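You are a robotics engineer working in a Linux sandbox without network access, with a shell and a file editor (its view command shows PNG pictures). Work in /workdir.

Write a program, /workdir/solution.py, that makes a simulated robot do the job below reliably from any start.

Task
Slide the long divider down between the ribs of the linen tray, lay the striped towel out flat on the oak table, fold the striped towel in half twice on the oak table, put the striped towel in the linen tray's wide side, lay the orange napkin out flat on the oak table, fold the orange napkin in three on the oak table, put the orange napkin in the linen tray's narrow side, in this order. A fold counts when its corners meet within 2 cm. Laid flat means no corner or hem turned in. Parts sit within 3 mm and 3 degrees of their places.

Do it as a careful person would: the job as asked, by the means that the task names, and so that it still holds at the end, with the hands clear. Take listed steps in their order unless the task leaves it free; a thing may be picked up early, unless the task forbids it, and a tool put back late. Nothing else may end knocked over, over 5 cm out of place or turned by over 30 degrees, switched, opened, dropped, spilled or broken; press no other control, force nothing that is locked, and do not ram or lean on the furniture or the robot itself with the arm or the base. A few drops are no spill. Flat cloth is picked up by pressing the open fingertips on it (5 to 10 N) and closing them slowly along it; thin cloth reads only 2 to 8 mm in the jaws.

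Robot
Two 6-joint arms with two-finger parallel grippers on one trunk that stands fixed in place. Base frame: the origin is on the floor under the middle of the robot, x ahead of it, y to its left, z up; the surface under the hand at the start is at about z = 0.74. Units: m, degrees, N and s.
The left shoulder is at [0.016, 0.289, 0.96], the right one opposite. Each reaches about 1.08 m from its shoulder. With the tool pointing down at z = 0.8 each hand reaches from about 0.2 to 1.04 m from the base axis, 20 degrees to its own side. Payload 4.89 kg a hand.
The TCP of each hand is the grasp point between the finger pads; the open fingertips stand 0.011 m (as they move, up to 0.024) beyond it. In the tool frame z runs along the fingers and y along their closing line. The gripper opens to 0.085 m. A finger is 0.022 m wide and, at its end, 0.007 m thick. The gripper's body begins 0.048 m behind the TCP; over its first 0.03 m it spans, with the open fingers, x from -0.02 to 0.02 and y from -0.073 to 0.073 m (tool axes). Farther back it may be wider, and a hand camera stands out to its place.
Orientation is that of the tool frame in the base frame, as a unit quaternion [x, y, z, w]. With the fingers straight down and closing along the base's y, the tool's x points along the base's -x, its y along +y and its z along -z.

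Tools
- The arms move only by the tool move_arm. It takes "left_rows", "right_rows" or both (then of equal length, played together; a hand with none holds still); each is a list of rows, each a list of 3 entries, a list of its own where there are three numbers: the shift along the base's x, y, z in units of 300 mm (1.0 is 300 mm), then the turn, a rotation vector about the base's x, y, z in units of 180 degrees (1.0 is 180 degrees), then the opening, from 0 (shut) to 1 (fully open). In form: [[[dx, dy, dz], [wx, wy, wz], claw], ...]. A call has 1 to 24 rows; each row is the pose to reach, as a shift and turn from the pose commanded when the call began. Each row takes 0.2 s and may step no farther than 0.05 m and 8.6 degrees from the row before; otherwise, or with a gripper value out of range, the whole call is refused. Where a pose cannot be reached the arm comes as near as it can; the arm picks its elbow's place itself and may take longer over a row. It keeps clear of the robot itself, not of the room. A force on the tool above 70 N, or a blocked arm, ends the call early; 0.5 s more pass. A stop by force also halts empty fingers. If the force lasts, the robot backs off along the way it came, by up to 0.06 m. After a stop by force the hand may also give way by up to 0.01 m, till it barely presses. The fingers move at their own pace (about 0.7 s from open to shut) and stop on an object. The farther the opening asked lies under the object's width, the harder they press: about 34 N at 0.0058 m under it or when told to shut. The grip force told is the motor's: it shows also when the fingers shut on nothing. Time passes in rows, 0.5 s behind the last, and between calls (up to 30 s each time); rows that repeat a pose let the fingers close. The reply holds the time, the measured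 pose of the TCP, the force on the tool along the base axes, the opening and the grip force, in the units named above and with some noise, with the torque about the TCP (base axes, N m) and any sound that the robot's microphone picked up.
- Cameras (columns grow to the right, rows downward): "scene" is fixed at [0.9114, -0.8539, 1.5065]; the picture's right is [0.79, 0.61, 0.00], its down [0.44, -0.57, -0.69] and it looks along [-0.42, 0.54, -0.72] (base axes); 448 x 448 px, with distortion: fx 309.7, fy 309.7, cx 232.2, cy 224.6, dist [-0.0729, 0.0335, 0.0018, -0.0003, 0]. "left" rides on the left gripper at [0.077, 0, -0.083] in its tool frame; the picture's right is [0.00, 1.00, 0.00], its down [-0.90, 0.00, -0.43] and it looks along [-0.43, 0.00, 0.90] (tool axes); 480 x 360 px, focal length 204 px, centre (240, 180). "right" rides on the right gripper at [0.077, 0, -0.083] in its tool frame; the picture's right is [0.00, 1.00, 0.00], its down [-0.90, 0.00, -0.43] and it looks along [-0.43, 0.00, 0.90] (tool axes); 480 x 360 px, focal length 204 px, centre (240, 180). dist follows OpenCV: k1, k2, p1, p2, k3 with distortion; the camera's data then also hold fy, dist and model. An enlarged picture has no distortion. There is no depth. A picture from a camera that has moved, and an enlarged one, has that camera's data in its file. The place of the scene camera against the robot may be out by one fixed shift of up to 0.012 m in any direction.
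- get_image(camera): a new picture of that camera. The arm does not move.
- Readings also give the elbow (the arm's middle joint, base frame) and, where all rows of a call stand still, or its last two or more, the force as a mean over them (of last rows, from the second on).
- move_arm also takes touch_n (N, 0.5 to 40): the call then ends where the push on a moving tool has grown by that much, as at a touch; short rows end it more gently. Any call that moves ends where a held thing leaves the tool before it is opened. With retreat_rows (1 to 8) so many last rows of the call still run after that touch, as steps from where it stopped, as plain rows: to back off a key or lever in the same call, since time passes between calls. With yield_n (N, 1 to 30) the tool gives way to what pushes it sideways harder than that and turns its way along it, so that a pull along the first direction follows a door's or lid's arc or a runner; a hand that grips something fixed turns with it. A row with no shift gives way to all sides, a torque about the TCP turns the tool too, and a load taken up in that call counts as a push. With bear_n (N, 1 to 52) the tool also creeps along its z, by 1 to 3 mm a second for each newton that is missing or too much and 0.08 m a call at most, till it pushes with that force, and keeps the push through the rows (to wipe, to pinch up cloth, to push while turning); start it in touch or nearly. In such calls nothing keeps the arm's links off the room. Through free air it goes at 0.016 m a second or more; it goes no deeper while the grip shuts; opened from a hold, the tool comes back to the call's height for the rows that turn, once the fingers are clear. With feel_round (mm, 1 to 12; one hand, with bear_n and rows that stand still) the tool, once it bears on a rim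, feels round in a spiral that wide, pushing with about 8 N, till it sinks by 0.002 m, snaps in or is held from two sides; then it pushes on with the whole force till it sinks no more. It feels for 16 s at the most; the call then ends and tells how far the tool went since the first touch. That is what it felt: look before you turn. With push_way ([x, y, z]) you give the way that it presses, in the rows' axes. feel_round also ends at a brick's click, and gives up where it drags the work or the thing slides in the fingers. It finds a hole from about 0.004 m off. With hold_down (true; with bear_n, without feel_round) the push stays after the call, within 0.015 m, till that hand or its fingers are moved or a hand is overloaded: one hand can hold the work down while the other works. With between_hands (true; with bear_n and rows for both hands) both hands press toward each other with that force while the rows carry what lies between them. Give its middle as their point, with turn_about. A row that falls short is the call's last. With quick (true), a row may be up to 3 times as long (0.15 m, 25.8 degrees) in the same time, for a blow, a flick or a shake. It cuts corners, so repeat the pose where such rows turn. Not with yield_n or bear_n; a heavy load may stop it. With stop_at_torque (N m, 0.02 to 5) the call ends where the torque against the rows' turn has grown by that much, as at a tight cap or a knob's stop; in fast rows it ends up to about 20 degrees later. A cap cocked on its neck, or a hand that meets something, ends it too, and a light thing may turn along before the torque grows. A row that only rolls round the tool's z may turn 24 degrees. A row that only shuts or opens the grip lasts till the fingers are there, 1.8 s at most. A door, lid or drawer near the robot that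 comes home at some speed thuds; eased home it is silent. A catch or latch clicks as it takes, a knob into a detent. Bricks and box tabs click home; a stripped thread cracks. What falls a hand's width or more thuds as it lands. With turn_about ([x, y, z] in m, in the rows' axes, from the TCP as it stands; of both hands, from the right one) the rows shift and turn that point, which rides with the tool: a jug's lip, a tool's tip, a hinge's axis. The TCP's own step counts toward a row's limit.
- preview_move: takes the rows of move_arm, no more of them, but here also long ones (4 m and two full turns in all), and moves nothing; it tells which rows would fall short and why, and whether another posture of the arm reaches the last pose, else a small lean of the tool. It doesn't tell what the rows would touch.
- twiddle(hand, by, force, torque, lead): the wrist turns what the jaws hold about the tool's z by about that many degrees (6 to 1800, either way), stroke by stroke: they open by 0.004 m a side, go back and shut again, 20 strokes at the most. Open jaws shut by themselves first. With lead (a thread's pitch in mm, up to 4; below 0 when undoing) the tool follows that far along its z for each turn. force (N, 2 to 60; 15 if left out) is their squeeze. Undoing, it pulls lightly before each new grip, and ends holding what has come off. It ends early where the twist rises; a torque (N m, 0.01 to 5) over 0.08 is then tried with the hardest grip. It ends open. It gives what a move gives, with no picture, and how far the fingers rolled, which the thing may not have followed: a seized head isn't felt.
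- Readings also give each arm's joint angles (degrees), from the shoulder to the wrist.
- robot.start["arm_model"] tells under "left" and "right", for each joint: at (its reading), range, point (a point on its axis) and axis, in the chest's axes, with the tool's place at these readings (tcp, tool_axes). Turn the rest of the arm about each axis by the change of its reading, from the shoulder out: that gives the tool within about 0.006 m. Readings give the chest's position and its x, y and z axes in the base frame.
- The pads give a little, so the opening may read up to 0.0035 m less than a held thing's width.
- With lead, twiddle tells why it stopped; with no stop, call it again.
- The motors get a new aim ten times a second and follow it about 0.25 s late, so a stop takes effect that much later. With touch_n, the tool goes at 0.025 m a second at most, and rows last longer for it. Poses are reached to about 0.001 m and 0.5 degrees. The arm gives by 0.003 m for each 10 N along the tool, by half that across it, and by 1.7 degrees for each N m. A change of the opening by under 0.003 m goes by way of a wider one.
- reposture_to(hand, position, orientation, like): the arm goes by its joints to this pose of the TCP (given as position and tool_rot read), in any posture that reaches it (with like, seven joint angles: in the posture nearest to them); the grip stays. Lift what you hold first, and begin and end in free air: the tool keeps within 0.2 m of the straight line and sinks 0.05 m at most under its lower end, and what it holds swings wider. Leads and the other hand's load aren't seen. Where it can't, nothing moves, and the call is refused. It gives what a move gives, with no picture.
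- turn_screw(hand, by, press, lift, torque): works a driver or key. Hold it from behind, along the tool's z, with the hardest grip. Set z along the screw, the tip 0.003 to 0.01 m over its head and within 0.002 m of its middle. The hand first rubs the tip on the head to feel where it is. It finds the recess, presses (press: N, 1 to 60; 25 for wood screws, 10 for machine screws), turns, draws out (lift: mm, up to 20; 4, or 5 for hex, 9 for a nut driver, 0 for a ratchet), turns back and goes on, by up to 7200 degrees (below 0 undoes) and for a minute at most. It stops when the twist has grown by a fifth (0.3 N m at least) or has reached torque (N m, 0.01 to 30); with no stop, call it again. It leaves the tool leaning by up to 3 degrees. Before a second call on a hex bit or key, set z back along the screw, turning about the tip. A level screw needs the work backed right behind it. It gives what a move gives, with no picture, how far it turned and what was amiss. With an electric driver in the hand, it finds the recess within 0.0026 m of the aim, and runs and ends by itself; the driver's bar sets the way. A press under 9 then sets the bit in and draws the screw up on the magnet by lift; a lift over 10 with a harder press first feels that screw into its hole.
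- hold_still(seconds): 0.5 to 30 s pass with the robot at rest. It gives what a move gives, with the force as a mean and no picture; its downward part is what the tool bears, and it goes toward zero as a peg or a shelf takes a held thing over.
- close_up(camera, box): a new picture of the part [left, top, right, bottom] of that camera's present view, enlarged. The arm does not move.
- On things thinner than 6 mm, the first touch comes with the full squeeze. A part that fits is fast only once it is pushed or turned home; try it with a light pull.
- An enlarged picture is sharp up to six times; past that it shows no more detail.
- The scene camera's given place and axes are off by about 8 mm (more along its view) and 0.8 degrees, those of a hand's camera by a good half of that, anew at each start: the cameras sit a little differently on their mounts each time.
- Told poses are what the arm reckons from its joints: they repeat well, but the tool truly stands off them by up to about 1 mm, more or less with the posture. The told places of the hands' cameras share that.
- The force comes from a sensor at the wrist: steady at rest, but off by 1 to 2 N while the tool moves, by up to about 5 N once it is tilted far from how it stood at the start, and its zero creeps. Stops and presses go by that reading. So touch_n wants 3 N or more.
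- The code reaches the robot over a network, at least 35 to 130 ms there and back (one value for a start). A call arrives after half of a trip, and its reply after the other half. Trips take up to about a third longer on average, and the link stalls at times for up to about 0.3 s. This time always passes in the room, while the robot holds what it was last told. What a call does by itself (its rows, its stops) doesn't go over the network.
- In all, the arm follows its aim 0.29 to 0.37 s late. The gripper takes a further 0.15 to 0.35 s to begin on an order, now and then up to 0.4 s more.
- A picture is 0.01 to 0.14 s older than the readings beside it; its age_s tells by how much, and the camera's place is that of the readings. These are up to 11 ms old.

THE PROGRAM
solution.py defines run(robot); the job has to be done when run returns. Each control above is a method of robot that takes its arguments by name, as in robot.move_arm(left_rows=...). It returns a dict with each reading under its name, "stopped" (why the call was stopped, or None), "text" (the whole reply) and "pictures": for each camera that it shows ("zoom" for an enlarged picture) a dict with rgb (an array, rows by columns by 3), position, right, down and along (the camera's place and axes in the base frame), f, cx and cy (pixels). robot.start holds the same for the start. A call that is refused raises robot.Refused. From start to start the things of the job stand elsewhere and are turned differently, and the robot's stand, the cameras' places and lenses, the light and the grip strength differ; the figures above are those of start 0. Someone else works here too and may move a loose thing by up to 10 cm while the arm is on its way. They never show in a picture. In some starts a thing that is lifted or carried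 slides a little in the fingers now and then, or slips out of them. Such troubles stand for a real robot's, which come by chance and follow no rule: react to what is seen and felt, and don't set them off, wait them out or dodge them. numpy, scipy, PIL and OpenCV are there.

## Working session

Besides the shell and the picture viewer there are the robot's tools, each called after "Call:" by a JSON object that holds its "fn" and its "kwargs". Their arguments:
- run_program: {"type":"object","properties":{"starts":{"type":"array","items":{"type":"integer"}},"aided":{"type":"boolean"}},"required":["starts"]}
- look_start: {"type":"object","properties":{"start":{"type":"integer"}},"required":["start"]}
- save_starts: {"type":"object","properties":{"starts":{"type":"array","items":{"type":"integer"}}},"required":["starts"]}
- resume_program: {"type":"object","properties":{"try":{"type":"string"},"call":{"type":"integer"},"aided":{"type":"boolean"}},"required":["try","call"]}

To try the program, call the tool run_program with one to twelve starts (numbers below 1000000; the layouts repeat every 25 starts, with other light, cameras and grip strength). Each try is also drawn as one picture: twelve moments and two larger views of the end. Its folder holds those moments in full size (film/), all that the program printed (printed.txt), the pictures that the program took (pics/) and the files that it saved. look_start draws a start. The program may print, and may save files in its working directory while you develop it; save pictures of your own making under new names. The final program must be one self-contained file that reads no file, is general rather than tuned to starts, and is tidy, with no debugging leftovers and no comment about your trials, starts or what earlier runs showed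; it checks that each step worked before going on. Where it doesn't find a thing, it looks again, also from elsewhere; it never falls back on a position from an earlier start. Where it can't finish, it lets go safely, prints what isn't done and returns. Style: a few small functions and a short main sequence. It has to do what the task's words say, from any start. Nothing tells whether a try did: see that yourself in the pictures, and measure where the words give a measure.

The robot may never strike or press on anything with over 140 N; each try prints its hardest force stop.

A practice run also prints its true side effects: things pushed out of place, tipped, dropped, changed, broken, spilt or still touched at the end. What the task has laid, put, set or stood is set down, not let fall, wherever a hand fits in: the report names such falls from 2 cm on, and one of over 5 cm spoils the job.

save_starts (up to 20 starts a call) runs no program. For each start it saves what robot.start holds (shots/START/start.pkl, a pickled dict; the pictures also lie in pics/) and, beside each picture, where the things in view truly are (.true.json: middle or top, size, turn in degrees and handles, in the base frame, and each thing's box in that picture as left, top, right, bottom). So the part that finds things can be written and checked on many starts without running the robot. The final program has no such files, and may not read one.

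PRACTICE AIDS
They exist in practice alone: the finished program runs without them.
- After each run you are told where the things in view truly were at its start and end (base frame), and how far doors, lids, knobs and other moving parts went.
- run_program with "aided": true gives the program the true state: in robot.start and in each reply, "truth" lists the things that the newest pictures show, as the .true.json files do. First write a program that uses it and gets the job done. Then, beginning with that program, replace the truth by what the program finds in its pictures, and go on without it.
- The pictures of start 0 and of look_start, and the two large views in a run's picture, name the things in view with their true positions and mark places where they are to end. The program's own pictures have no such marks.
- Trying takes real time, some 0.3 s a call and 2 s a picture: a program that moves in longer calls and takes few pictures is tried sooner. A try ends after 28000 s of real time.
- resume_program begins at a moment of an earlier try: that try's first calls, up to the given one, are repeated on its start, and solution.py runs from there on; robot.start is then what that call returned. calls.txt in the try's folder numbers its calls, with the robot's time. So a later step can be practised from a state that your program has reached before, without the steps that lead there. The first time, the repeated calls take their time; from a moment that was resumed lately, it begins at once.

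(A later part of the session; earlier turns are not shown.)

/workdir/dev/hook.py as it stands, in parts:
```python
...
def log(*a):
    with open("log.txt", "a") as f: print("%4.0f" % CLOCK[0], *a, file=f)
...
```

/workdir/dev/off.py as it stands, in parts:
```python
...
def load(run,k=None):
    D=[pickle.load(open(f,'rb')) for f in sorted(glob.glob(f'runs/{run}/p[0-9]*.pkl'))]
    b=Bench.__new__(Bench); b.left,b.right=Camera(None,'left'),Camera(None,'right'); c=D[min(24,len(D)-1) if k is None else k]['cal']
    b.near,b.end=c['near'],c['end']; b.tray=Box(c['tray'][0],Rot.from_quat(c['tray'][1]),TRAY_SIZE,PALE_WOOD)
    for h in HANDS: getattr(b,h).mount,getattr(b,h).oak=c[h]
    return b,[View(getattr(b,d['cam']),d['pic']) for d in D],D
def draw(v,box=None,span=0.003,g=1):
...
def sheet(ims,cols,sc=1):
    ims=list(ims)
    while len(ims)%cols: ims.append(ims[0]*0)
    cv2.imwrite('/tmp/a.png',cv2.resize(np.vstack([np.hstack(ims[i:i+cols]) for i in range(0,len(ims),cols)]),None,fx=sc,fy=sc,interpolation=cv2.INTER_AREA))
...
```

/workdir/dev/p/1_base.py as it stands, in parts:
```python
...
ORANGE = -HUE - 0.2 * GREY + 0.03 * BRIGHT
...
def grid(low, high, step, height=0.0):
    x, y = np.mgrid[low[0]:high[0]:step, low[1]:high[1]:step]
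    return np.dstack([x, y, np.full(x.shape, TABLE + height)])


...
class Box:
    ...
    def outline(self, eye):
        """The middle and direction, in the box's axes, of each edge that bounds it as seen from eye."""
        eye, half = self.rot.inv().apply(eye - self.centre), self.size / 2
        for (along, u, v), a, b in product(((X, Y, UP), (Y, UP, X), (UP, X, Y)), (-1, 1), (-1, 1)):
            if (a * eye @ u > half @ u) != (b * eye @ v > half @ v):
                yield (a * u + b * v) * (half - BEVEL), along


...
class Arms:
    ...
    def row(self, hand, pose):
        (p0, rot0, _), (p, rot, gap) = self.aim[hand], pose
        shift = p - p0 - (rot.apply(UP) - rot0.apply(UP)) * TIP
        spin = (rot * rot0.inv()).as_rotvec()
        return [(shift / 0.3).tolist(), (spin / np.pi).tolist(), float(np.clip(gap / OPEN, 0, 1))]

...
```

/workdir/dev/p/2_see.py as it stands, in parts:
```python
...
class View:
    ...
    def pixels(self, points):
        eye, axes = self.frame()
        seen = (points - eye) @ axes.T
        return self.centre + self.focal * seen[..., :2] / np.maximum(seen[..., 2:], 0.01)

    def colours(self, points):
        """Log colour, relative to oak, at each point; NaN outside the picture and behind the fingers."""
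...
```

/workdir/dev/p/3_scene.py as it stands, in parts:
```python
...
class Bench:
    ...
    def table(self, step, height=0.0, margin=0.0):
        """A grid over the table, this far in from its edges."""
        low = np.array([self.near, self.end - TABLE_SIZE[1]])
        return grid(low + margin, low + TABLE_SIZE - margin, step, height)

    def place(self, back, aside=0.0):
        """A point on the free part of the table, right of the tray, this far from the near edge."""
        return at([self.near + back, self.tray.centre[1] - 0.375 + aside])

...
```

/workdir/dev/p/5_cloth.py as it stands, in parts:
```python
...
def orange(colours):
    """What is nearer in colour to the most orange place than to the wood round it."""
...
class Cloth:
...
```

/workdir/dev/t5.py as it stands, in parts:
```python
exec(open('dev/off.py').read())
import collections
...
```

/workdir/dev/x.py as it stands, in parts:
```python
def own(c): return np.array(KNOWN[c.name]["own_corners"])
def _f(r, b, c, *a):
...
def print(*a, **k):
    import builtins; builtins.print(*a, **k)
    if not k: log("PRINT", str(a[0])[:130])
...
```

```bash
cd /workdir; cat > dev/s.sh <<'EOF'
#!/bin/bash
# summary of a run
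for d in /workdir/runs/$1_start*; do echo "${d##*_start}:" $(grep -E 'DONE (fold|stow|flatten)|PRINT|EXC|Error|hookerr|  !' $d/log.txt | grep -v 'changed by as much' | sed -E 's/^ *([0-9]+) DONE (fold_)?/\1 /; s/PRINT //; s/lengthwise/F1/; s/across/F2/; s/in_three/F3/; s/flatten/fl/' | cut -c1-150 | tr '\n' '|'); done
EOF
chmod +x dev/s.sh; dev/s.sh 050
```

```text
0: 130 ! left hand out of reach, approached as far as the arm can: row 2 (row 2: the arm would meet the other arm; short by 0.011 m and 0.0 degrees)| 159 ! left hand out of reach, approached as far as the arm can: row 2 (row 2: the arm would meet the other arm; short by 0.01 m and 0.0 degrees)| 200 ! left hand out of reach, approached as far as the arm can: row 2 (row 2: the arm would meet the other arm; short by 0.011 m and 0.0 degrees)|228 fl 1.0|271 F1 E[[-2,-5],[2,-7]]|325 F2 E[[13,13],[8,9],[6,2]]max18|382 stow E[[11,34],[20,39],[14,10]]max43 x[-69,151]y[-73,72]top44| 435 ! left hand out of reach, approached as far as the arm can: row 2 (row 2: the arm would meet the other arm; short by 0.01 m and 0.0 degrees)|469 fl 0.97| 473 Trying again: the orange napkin has been moved.| 481 Trying again: the orange napkin has been moved.| 489 Trying again: the orange napkin has been moved.| 497 Trying again: the orange napkin has been moved.| 505 Trying again: the orange napkin has been moved.| 508 Stopped: five attempts went wrong. Not done: folding the napkin in three, putting the napkin in the narrow side.|
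13: 190 fl 1.0|236 F1 E[[0,-5],[4,-10]]|288 F2 E[[11,12],[4,10],[9,3]]max16|344 stow E[[8,24],[18,71],[19,7]]max73 x[-82,149]y[-80,97]top38|423 fl 1.0| 428 Trying again: the orange napkin has been moved.| 436 Trying again: the orange napkin has been moved.| 444 Trying again: the orange napkin has been moved.| 452 Trying again: the orange napkin has been moved.| 461 Trying again: the orange napkin has been moved.| 464 Stopped: five attempts went wrong. Not done: folding the napkin in three, putting the napkin in the narrow side.|
19: 230 fl 1.0|281 F1 E[[-2,-8],[3,-6]]|338 F2 E[[5,11],[-4,7],[7,0]]max13|392 stow E[[12,36],[6,44],[10,5]]max44 x[-82,157]y[-92,79]top34|514 fl 1.0| 519 Trying again: the orange napkin has been moved.| 527 Trying again: the orange napkin has been moved.| 536 Trying again: the orange napkin has been moved.| 544 Trying again: the orange napkin has been moved.| 552 Trying again: the orange napkin has been moved.| 555 Stopped: five attempts went wrong. Not done: folding the napkin in three, putting the napkin in the narrow side.|
22: 66 ! stopped in row 13 (left hand): the held thing left the tool| 66 Trying again: the divider slipped out of the fingers.| 100 ! heard: thud | stopped in row 16 (left hand): the held thing left the tool| 100 Trying again: the divider slipped out of the fingers.| 133 ! stopped in row 14 (left hand): the held thing left the tool| 133 Trying again: the divider slipped out of the fingers.| 160 Trying again: the divider is not gripped.| 204 Trying again: the divider is not found.| 208 Stopped: five attempts went wrong. Not done: sliding the divider in, making room for the towel, fetching the towel, laying the tow|
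4: 188 fl 1.0|233 F1 E[[-10,-9],[2,-9]]|290 F2 E[[23,21],[14,9],[8,1]]max31|343 stow E[[13,4],[12,5],[11,5]]max14 x[-82,142]y[-77,75]top39|457 fl 1.0| 462 Trying again: the orange napkin has been moved.| 470 Trying again: the orange napkin has been moved.| 478 Trying again: the orange napkin has been moved.| 486 Trying again: the orange napkin has been moved.| 494 Trying again: the orange napkin has been moved.| 496 Stopped: five attempts went wrong. Not done: folding the napkin in three, putting the napkin in the narrow side.|
9: 190 fl 1.0|234 F1 E[[-13,-8],[3,-11]]|289 F2 E[[17,21],[8,8],[12,1]]max27|347 stow E[[16,22],[16,22],[13,4]]max27 x[-79,136]y[-73,93]top43|448 fl 1.0| 452 Trying again: the orange napkin has been moved.| 461 Trying again: the orange napkin has been moved.| 469 Trying again: the orange napkin has been moved.| 478 Trying again: the orange napkin has been moved.| 486 Trying again: the orange napkin has been moved.| 489 Stopped: five attempts went wrong. Not done: folding the napkin in three, putting the napkin in the narrow side.|
```

```bash
cd /workdir && grep -vE 'fit [TD]|carry' runs/050_start13/log.txt | cut -c1-150 | head -34; grep -v 'fit T' runs/050_start22/log.txt | cut -c1-100 | head -40; grep -h -o 'E[23]\[[^]]*\]' runs/043_start{0,13,4,9,2,3}/log.txt | grep -v '^E3.[0-9]*,[0-9]*,[0-9]*,[0-9]*]' | tr '\n' ' '
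```

```text
  38 table [241.9,620.5] [0.63, 0.02, 0.74] [0.689, 0.194, 0.762]
  38 DONE survey 
  82 DONE insert_divider 
  85 see 48 push_back o [611,5] sides [260,162,264,136] own [90,261,129,262] open 0.52 top 20 err [2,2,3,3]
  98 see 49 push_back o [639,29] sides [270,142,253,168] own [91,256,137,264] open 0.54 top 21 err [5,1,2,7]
  98 DONE push_back 
 103 see 52 fetch s [587,-245] sides [288,192,295,228] own [170,284,201,287] open 0.49 top 26 err [5,7,6,3]
 120 see 53 fetch s [291,-4] sides [276,202,302,210] own [142,280,161,271] open 0.46 top 21 err [4,8,8,2]
 120 DONE fetch 
 137 see 54 pull_in s [134,2] sides [318,286,304,296] own [232,277,262,287] open 0.68 top 20 err [1,17,10,3]
 151 see 55 pull_out s [275,4] sides [405,290,404,286] own [369,290,367,285] open 0.91 top 16 err [4,2,4,4]
 176 see 56 pull_in s [145,-6] sides [334,288,314,294] own [344,285,320,293] open 0.77 top 22 err [9,4,3,4]
 190 see 57 pull_out s [256,1] sides [446,288,452,296] own [446,290,449,295] open 1.0 top 4 err [2,1,2,1]
 190 DONE flatten 1.0
 205 see 58 turn_across s [254,-120] sides [447,294,447,298] own [446,294,445,296] open 1.0 top 5 err [1,2,3,2]
 205 DONE turn_across 
 206 see 59 fold_lengthwise s [256,-120] sides [446,295,448,299] own [446,294,445,296] open 1.0 top 5 err [3,2,2,2]
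 220 pinch [2.3,2.3]
 236 see 62 fold_lengthwise s [202,-103] sides [452,147,454,149] own [443,5,448,11] open 0.53 top 20 err [5,1,3,1]
 236 DONE fold_lengthwise E[[0,-5],[4,-10]]
 254 see 63 bring_over_edge s [106,546] sides [450,148,452,146] own [445,5,449,10] open 0.53 top 20 err [3,3,0,1]
 263 see 64 bring_over_edge s [104,598] sides [452,144,452,146] own [445,7,449,10] open 0.53 top 20 err [10,5,0,2]
 273 bite 2.3 over [23,25] [18,25]
 288 see 65 fold_across s [104,485] sides [228,160,223,148] own [17,9,9,10] open 0.27 top 27 err [12,7,2,2]
 288 DONE fold_across E[[11,12],[4,10],[9,3]]max16
 299 see 66 bring_over_edge s [102,659] sides [228,158,220,146] own [17,7,9,11] open 0.28 top 28 err [10,5,1,0]
 311 see 67 bring_over_edge s [101,717] sides [228,158,220,150] own [17,7,9,11] open 0.28 top 27 err [6,5,3,14]
 321 bite 10.4 over [29,29] [16,22]
 344 see 68 stow s [479,457] sides [206,149,241,186] own [26,48,64,20] open 0.29 top 38 err [11,6,6,8]
 344 DONE stow E[[8,24],[18,71],[19,7]]max73 x[-82,149]y[-80,97]top38
 349 see 70 fetch o [638,30] sides [268,140,254,168] own [92,257,137,264] open 0.54 top 21 err [5,6,2,7]
 365 see 71 fetch o [236,-2] sides [232,140,272,136] own [92,256,102,228] open 0.48 top 19 err [3,5,1,1]
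 365 DONE fetch 
 379 see 72 pull_out o [308,-9] sides [273,240,268,190] own [207,265,156,274] open 0.8 top 23 err [4,0,1,3]
  38 table [192.4,719.8] [0.58, 0.12, 0.74] [0.605, 0.287, 0.762]
  38 DONE survey 
  48 fit D 34 4 4 [54.2,312.8,5.1][-1.31,0.14,-16.32] 0.60
  48 fit D 34 4 4 [50.8,309.4,0.3][-38.55,-0.07,-16.46] 0.59
  48 fit D 34 4 4 [55.2,324.0,-7.3][78.96,1.37,-15.34] 0.62
  60 carry [53.8,312.1,60.1][-0.21,-0.15,-16.54] 8.0
  66   ! stopped in row 13 (left hand): the held thing left the tool
  66 RAISE carry Again('the divider slipped out of the fingers')
  66 PRINT Trying again: the divider slipped out of the fingers.
  85 fit D 45 4 4 [26.7,137.1,15.2][10.0,-7.15,-7.65] 0.62
  85 fit D 45 4 4 [25.1,124.5,0.7][-90.4,-7.15,-7.66] 0.89
  85 fit D 45 4 4 [25.2,124.5,0.7][89.62,-7.15,-7.66] 0.89
 100   ! heard: thud | stopped in row 16 (left hand): the held thing left the tool
 100 RAISE carry Again('the divider slipped out of the fingers')
 100 PRINT Trying again: the divider slipped out of the fingers.
 103   ! stopped in row 2 (left hand): the force on the tool changed by as much as was asked; the co
 119 fit D 51 4 4 [-21.8,285.3,1.9][33.32,-1.37,-8.51] 0.46
 119 fit D 51 4 4 [-25.8,274.7,-17.7][-80.73,-1.29,-8.39] 0.68
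 119 fit D 51 4 4 [-25.8,274.7,-17.7][99.37,-1.24,-8.37] 0.68
 133   ! stopped in row 14 (left hand): the held thing left the tool
 133 RAISE carry Again('the divider slipped out of the fingers')
 133 PRINT Trying again: the divider slipped out of the fingers.
 151 fit D 57 4 4 [52.0,185.2,-61.3][-30.55,-0.56,-0.92] 0.31
 151 fit D 57 4 4 [2.8,197.0,-43.6][-35.58,0.13,-0.61] 0.52
 151 fit D 57 4 4 [-22.4,225.9,6.0][-28.34,5.73,-3.34] 0.27
 158   ! stopped in row 1 (left hand): the force on the tool changed by as much as was asked; the co
 160 PRINT Trying again: the divider is not gripped.
 173 fit D 63 4 4 [8.7,179.4,-67.4][-33.55,1.88,-1.24] 0.00
 173 fit D 63 4 4 [-195.3,152.3,-108.6][-31.53,-1.61,1.63] 0.24
 173 fit D 63 4 4 [242.0,123.1,-204.1][29.69,45.55,-38.79] 0.81
 189 fit D 69 4 4 [-10.7,132.5,-115.6][-41.55,1.24,-1.76] 0.52
 189 fit D 69 4 4 [1.9,252.1,36.2][-40.01,3.53,-3.17] 0.46
 189 fit D 69 4 4 [62.5,245.5,-15.7][34.12,38.99,-41.61] 0.38
 204 fit D 75 4 4 [-115.5,68.2,340.0][-12.24,-0.52,-90.75] 0.17
 204 fit D 75 4 4 [-201.5,1.5,-2.8][-50.47,-2.41,-89.38] 0.40
 204 fit D 75 4 4 [-257.1,27.1,-230.7][51.38,0.13,-90.02] 0.32
 204 PRINT Trying again: the divider is not found.
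 208 RAISE attempt Failed('five attempts went wrong')
 208 PRINT Stopped: five attempts went wrong. Not done: sliding the divider in, making room for the 
E2[13,7,7,4,8,4] E3[24,-12,15,-8,16,-4] E2[16,6,10,5,9,3] E3[6,-7,7,0,8,8] E2[16,5,10,4,9,3] E3[24,-10,25,0,24,4] E2[18,7,11,5,10,4] E3[13,4,11,5,10,8] E2[14,7,7,3,7,4] E3[33,4,34,12,32,4] E2[20,5,14,6,10,4] E3[61,0,51,4,42,1] 
```

```bash
cd /workdir && cat > dev/v.py <<'EOF'
# python3 dev/v.py RUN regex [starts] : top-down crops of the logged looks
exec(open('dev/off.py').read())
import re
ims=[]; n=0
for d in sorted(glob.glob(f'runs/{sys.argv[1]}_start*')):
    if len(sys.argv)>3 and d.split('start')[1] not in sys.argv[3].split(','): continue
    L=[l.split() for l in open(d+'/log.txt') if ' see ' in l and re.search(sys.argv[2],l)]
    if not L: continue
    b,V,D=load(d[5:]); row=[]
    for l in L:
        k=int(l[2]); t=[x for x in D[k]['truth'] or [] if x['name'][:2]=={'s':'st','o':'or'}[l[4]]]
        c=b.place(0)[:2]+np.array(eval(l[5]))/1000; R=float(os.environ.get('R',0.17))
        P=grid(c-R,c+R-1e-6,R/140,0.003)[::-1,::-1]
        a=cv2.remap(draw(V[k],g=0.8),V[k].pixels(P).astype(np.float32),None,cv2.INTER_CUBIC)
        for i,p in enumerate(t[0]['own_corners'] if t else []): cv2.circle(a,tuple(((c-p[:2])[::-1]*140/R+140).astype(int)),2,[(0,0,255),(0,255,255),(255,255,0),(255,0,0)][i],-1)
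        cv2.putText(a,f"{d.split('start')[1]} {k} {l[3][:12]}",(3,14),0,.5,(255,255,255),1); row.append(a)
    ims.append(row); n=max(n,len(row))
if os.environ.get('C'): sheet(sum(ims,[]),int(os.environ['C']))
else: sheet([a for r in ims for a in r+[r[0]*0]*(n-len(r))],n)
EOF
python3 dev/v.py 050 'fold_across|stow|bring.* s .*sides \[2[0-9][0-9],1'
```

```text
(no output)
```

View /tmp/a.png

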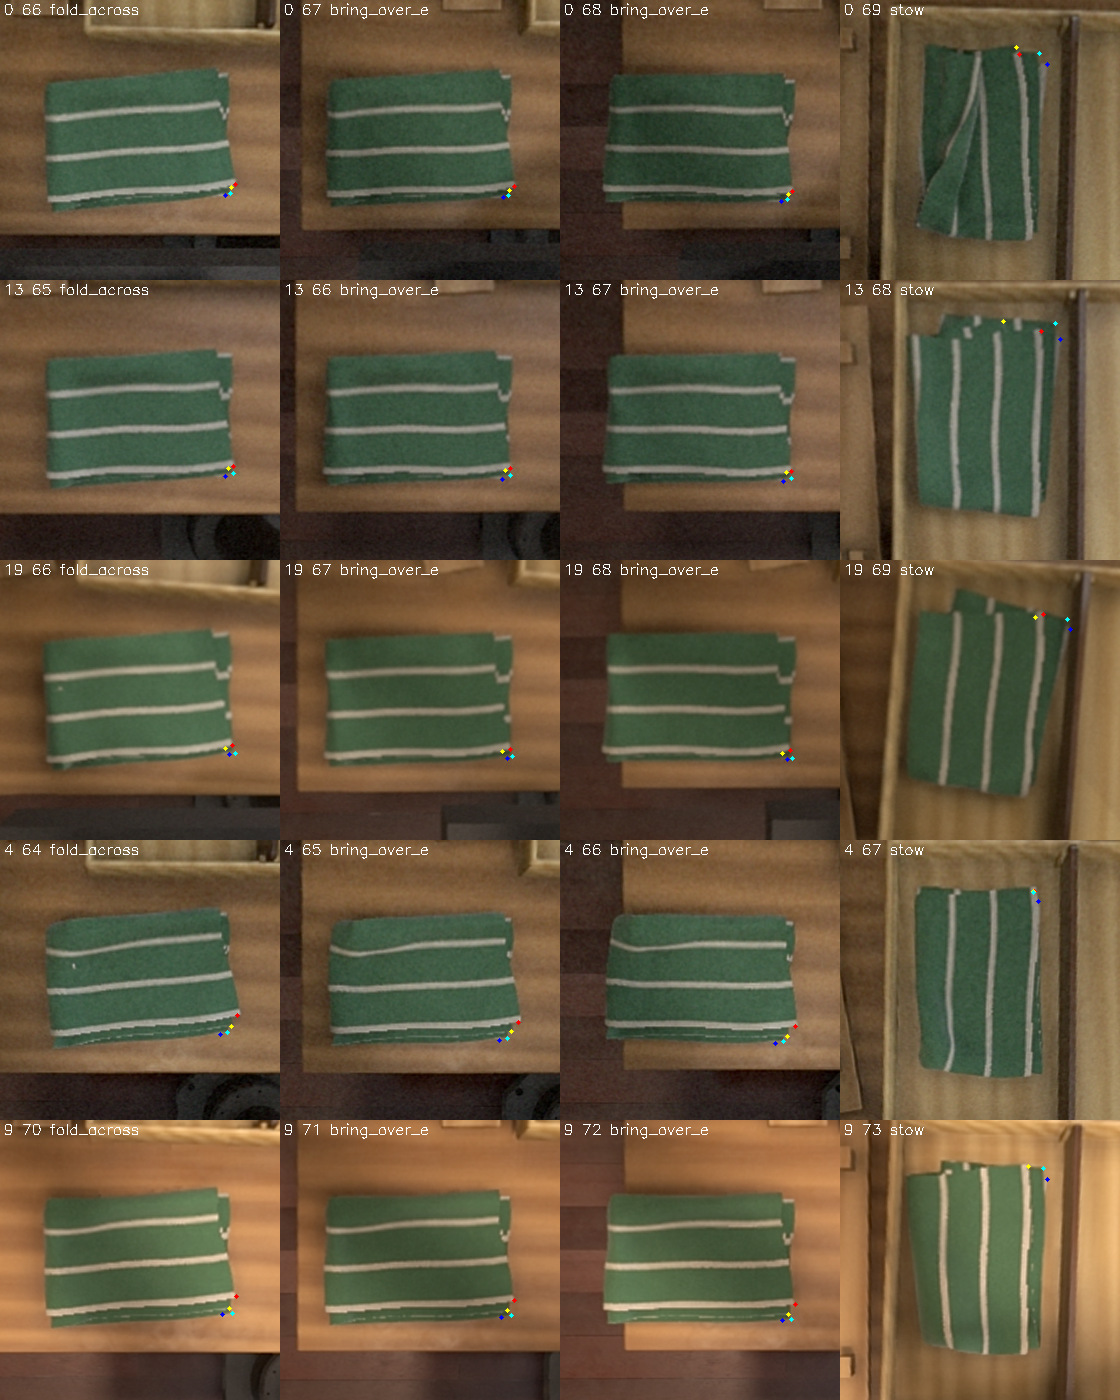

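```bash
cd /workdir && sed -n '56,100p' runs/050_start22/calls.txt | grep -v 'close_up' | cut -c1-150; python3 -c "
exec(open('dev/off.py').read())
b,V,D=load('050_start22')
for k in (39,45,51,57): print(k,[(x['centre'],x.get('yaw'),x.get('size'),{a:b for a,b in x.items() if a not in('centre','yaw','size','name')}) for x in D[k]['truth'] if x['name']=='long divider'])
b2,V2,D2=load('050_start13'); ks=[k for k,d in enumerate(D2) if 'still_there' in d['who']]; print(ks)
sheet([draw(V[i],g=.7) for i in (42,48,54,60)]+[draw(V2[i]) for i in ks[:4]],4,0.9)
"
```

```text
60 65.5 s move_arm
61 68.7 s move_arm
62 71.2 s move_arm
63 73.0 s move_arm
64 73.9 s move_arm
65 77.6 s move_arm
66 77.7 s get_image
69 83.6 s move_arm
70 84.7 s move_arm
71 84.8 s get_image
74 90.1 s move_arm
75 93.0 s move_arm
76 96.0 s move_arm
77 99.6 s move_arm
78 102.7 s move_arm
79 105.2 s move_arm
80 106.7 s move_arm
81 107.6 s move_arm
82 111.6 s move_arm
83 111.6 s get_image
86 117.5 s move_arm
87 118.6 s move_arm
88 118.7 s get_image
91 124.0 s move_arm
92 126.9 s move_arm
93 129.2 s move_arm
94 133.3 s move_arm
95 134.4 s move_arm
96 137.0 s move_arm
97 138.7 s move_arm
98 139.7 s move_arm
99 143.8 s move_arm
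100 143.9 s get_image
39 [([0.63, 0.382, 0.77], -7.0, [0.344, 0.008, 0.05], {'tilt': 91, 'foot_top_z': [0.745, 0.796]})]
45 [([0.576, 0.532, 0.752], -8.0, [0.344, 0.008, 0.05], {'tilt': 99, 'foot_top_z': [0.74, 0.764]})]
51 [([0.487, 0.705, 0.744], -13.0, [0.344, 0.008, 0.05], {'tilt': 90, 'foot_top_z': [0.74, 0.748]})]
57 [([0.487, 0.705, 0.744], -13.0, [0.344, 0.008, 0.05], {'tilt': 90, 'foot_top_z': [0.74, 0.748]})]
[60, 61, 76, 78, 80, 82, 84]
```

View /tmp/a.png

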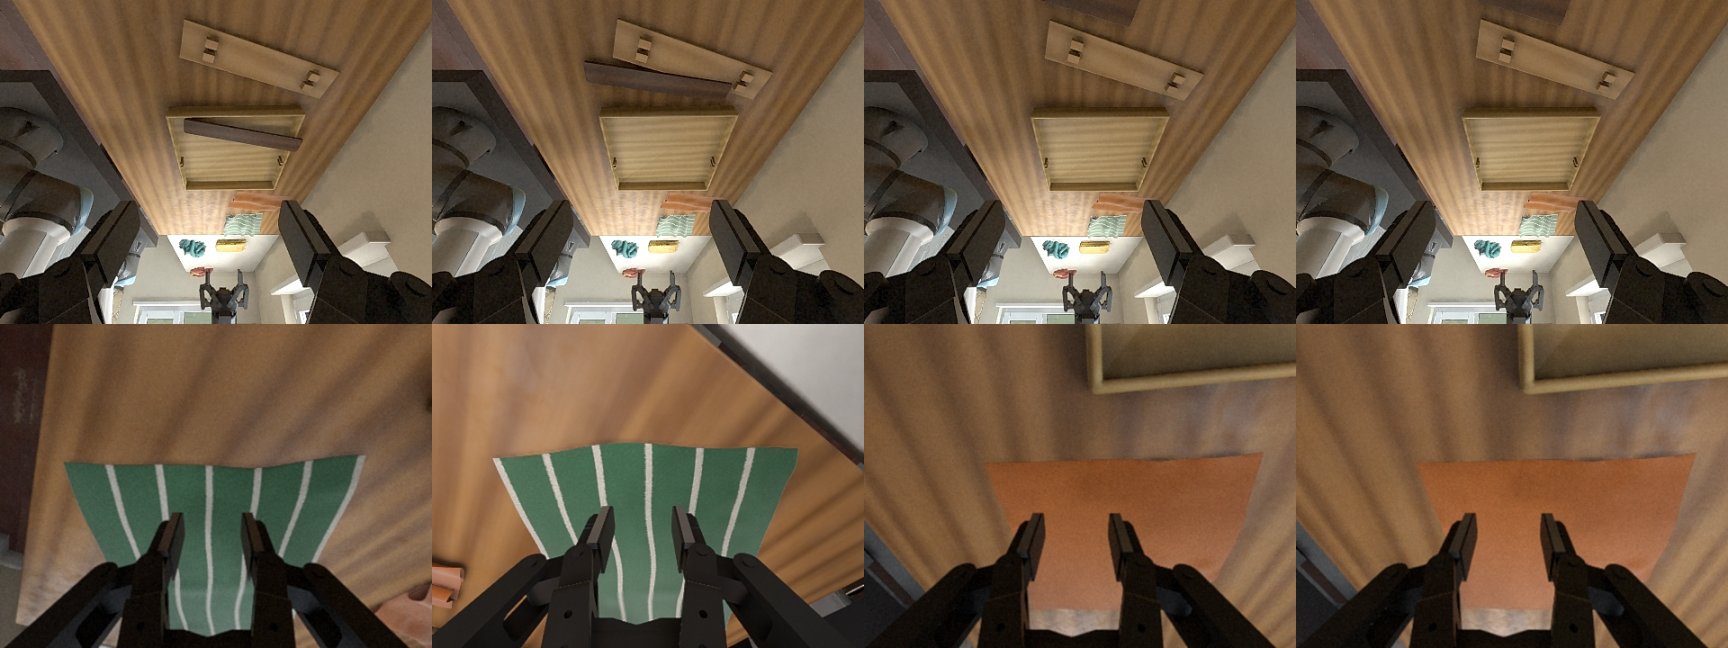

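```bash
cd /workdir && cat > /tmp/t.py <<'EOF'
exec(open('dev/off.py').read())
NP=Cloth("orange napkin",orange,.277,.268); ims=[]
for s in (13,4,9):
    b,V,D=load(f'050_start{s}',40); ks=[k for k,d in enumerate(D) if 'still_there' in d['who']][2:3]
    for k in [ks[0]-1]+ks:
        c,w=outline(b,V[k],NP); a=draw(V[k]); cv2.polylines(a,[V[k].pixels(c).astype(np.int32)],True,(0,255,255)); print(s,k,D[k]['cam'],(c[:,:2]*1000).round().tolist())
        sh=(np.log(cv2.GaussianBlur(V[k].rgb,(0,0),1)+8)-V[k].camera.oak)@ORANGE
        ims+=[a,cv2.applyColorMap(np.uint8(np.clip(100+sh*400,0,255)),cv2.COLORMAP_TURBO)]
sheet(ims,4,0.7)
EOF
python3 /tmp/t.py; grep -h 'see .* o \[' runs/050_start{9,19}/log.txt | grep -v fold_in | cut -c1-130
```

```text
13 75 right [[403.0, -31.0], [389.0, -298.0], [671.0, -318.0], [675.0, -47.0]]
  90 see 54 push_back o [538,66] sides [257,121,265,134] own [99,257,125,263] open 0.46 top 33 err [2,3,3,6]
 103 see 55 push_back o [612,74] sides [258,168,198,143] own [109,251,169,191] open 0.47 top 29 err [4,5,2,6]
 352 see 75 fetch o [611,65] sides [255,166,224,124] own [83,251,169,222] open 0.47 top 28 err [2,1,3,6]
 372 see 76 fetch o [172,-6] sides [193,123,259,151] own [77,251,151,186] open 0.4 top 29 err [7,4,0,1]
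 388 see 77 pull_out o [172,-7] sides [193,123,261,150] own [77,251,151,186] open 0.4 top 29 err [5,5,0,2]
 405 see 78 pull_in o [41,8] sides [228,102,273,153] own [56,259,163,226] open 0.45 top 22 err [2,7,5,1]
 418 see 79 pull_out o [46,8] sides [240,88,268,152] own [64,263,162,239] open 0.47 top 21 err [0,12,6,2]
 435 see 80 pull_in o [42,10] sides [246,80,272,151] own [60,262,165,243] open 0.46 top 23 err [1,12,7,2]
 448 see 81 pull_out o [226,28] sides [278,267,276,274] own [273,268,276,271] open 1.0 top 4 err [2,0,1,4]
  84 see 48 push_back o [560,45] sides [262,139,263,158] own [92,260,128,263] open 0.52 top 20 err [5,3,2,2]
  97 see 49 push_back o [635,31] sides [264,140,256,170] own [93,256,136,263] open 0.55 top 22 err [2,4,0,2]
 397 see 71 fetch o [634,29] sides [268,136,256,168] own [90,257,136,267] open 0.55 top 20 err [2,6,1,1]
 415 see 72 fetch o [273,-4] sides [247,142,277,147] own [94,259,115,249] open 0.52 top 22 err [2,8,4,3]
 427 see 73 pull_out o [357,4] sides [264,242,264,242] own [203,263,210,264] open 0.85 top 15 err [4,5,3,2]
 456 see 74 pull_in o [98,-3] sides [270,230,272,240] own [198,267,208,272] open 0.85 top 13 err [11,1,3,3]
 469 see 75 pull_out o [359,5] sides [274,238,266,242] own [203,268,210,271] open 0.88 top 11 err [3,5,2,2]
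 498 see 76 pull_in o [88,-5] sides [272,196,270,200] own [206,253,210,271] open 0.78 top 18 err [9,12,4,3]
 514 see 77 pull_out o [342,7] sides [272,264,275,272] own [269,266,278,272] open 1.0 top 6 err [2,4,3,4]Traceback (most recent call last):
  File "/tmp/t.py", line 6, in <module>
    c,w=outline(b,V[k],NP); a=draw(V[k]); cv2.polylines(a,[V[k].pixels(c).astype(np.int32)],True,(0,255,255)); print(s,k,D[k]['cam'],(c[:,:2]*1000).round().tolist())
                                                           ~~~~~~~~~~~^^^
  File "<string>", line 236, in pixels
TypeError: unsupported operand type(s) for -: 'NoneType' and 'float'
```

View /tmp/a.png

```text
The path /tmp/a.png does not exist. Please provide a valid path.
```

```bash
cd /workdir && cat > /tmp/t.py <<'EOF'
exec(open('dev/off.py').read())
NP=Cloth("orange napkin",orange,.277,.268); ims=[]
for s in (13,9):
    b,V,D=load(f'050_start{s}',40); ks=[k for k,d in enumerate(D) if 'still_there' in d['who']][2:3]; print(b.left.oak@ORANGE*100,b.right.oak@ORANGE*100)
    for k in [ks[0]-1]+ks+([54,55,76,79] if s==9 else []):
        c,w=outline(b,V[k],NP); a=draw(V[k])
        if c is not None: cv2.polylines(a,[V[k].pixels(c).astype(np.int32)],True,(0,255,255))
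        sh=(np.log(cv2.GaussianBlur(V[k].rgb,(0,0),1)+8)-V[k].camera.oak)@ORANGE; print(s,k,sh[170,240].round(2),sh[100,100].round(2))
        ims+=[a,cv2.applyColorMap(np.uint8(np.clip(100+sh*400,0,255)),cv2.COLORMAP_TURBO)] if k>=ks[0]-1 else [cv2.resize(a[20:200,120:360],None,fx=2,fy=2)]
sheet(ims,4,0.7)
EOF
python3 /tmp/t.py
```

```text
40.62382243520372 45.05816592685463
13 75 0.17 -0.06
13 76 0.18 0.0
48.05805872636659 53.347439497818314
9 82 0.16 -0.03
9 83 0.21 0.0
9 54 -0.12 -0.18
9 55 -0.04 -0.18
9 76 -0.05 -0.02
9 79 -0.02 -0.02
```

View /tmp/a.png

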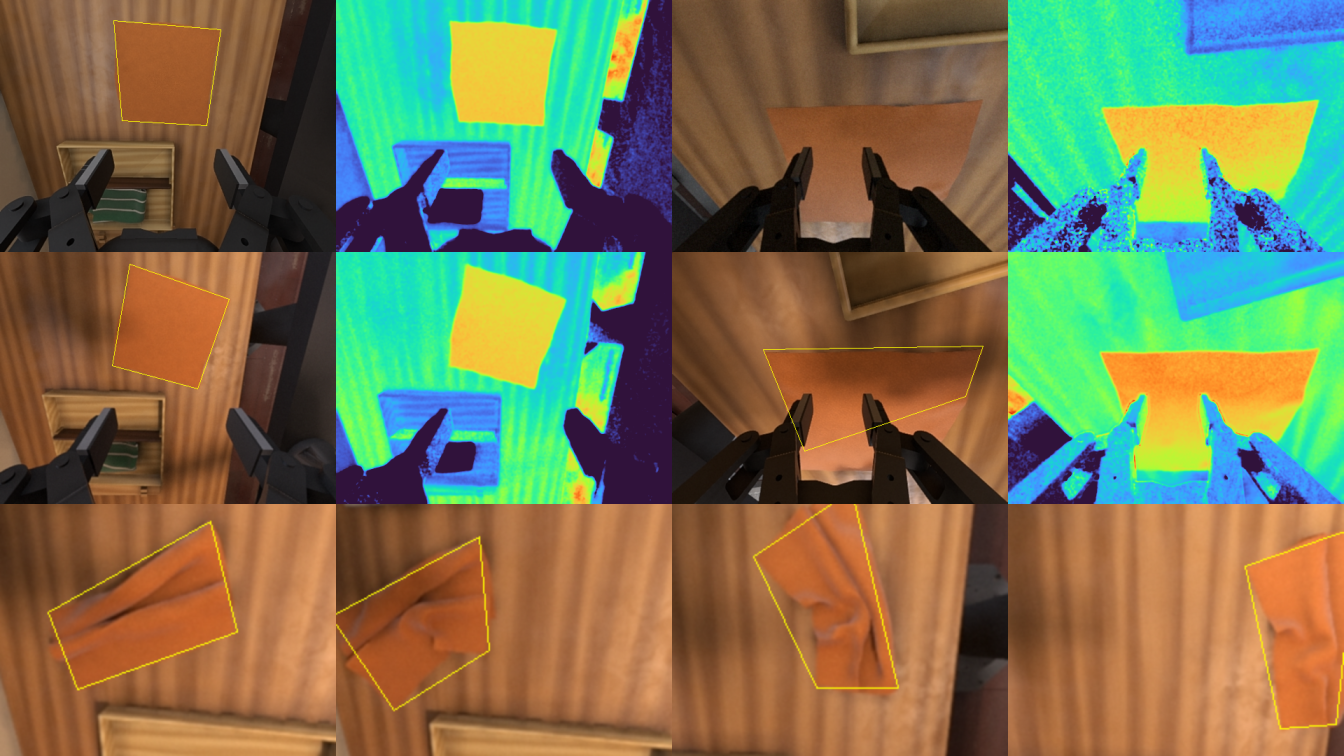

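```bash
cd /workdir && cat > /tmp/t.py <<'EOF'
exec(open('dev/off.py').read())
NP=Cloth("orange napkin",orange,.277,.268); ims=[]
for s,k in ((13,76),(9,83),(9,84)):
    b,V,D=load(f'050_start{s}',40); print(D[k]['cam'],D[k]['who'][-2:],[None if c is None else (c[:,:2]*1000).round().tolist() for c in (outline(b,V[j],NP)[0] for j in (k-1,k))])
    P=b.table(0.002,0.003,-0.06)[:-30,30:]; c=V[k].colours(P); sh=c@ORANGE; print(cv2.blur(np.nan_to_num(sh),(21,21)).max(),orange(c).sum())
    ims+=[cv2.applyColorMap(np.uint8(np.clip(np.nan_to_num(100+sh*400),0,255)),cv2.COLORMAP_TURBO)]
sheet(ims,3,0.7)
EOF
python3 /tmp/t.py
```

```text
left ['still_there', 'look'] [[[403.0, -31.0], [389.0, -298.0], [671.0, -318.0], [675.0, -47.0]], None]
0.17976361518840436 0
left ['still_there', 'look'] [[[418.0, 202.0], [348.0, -55.0], [612.0, -135.0], [683.0, 129.0]], [[418.0, 206.0], [382.0, 1.0], [670.0, 51.0], [681.0, 129.0]]]
0.21733256650797358 7944
right ['still_there', 'look'] [[[418.0, 206.0], [382.0, 1.0], [670.0, 51.0], [681.0, 129.0]], None]
0.15659264337947879 0
```

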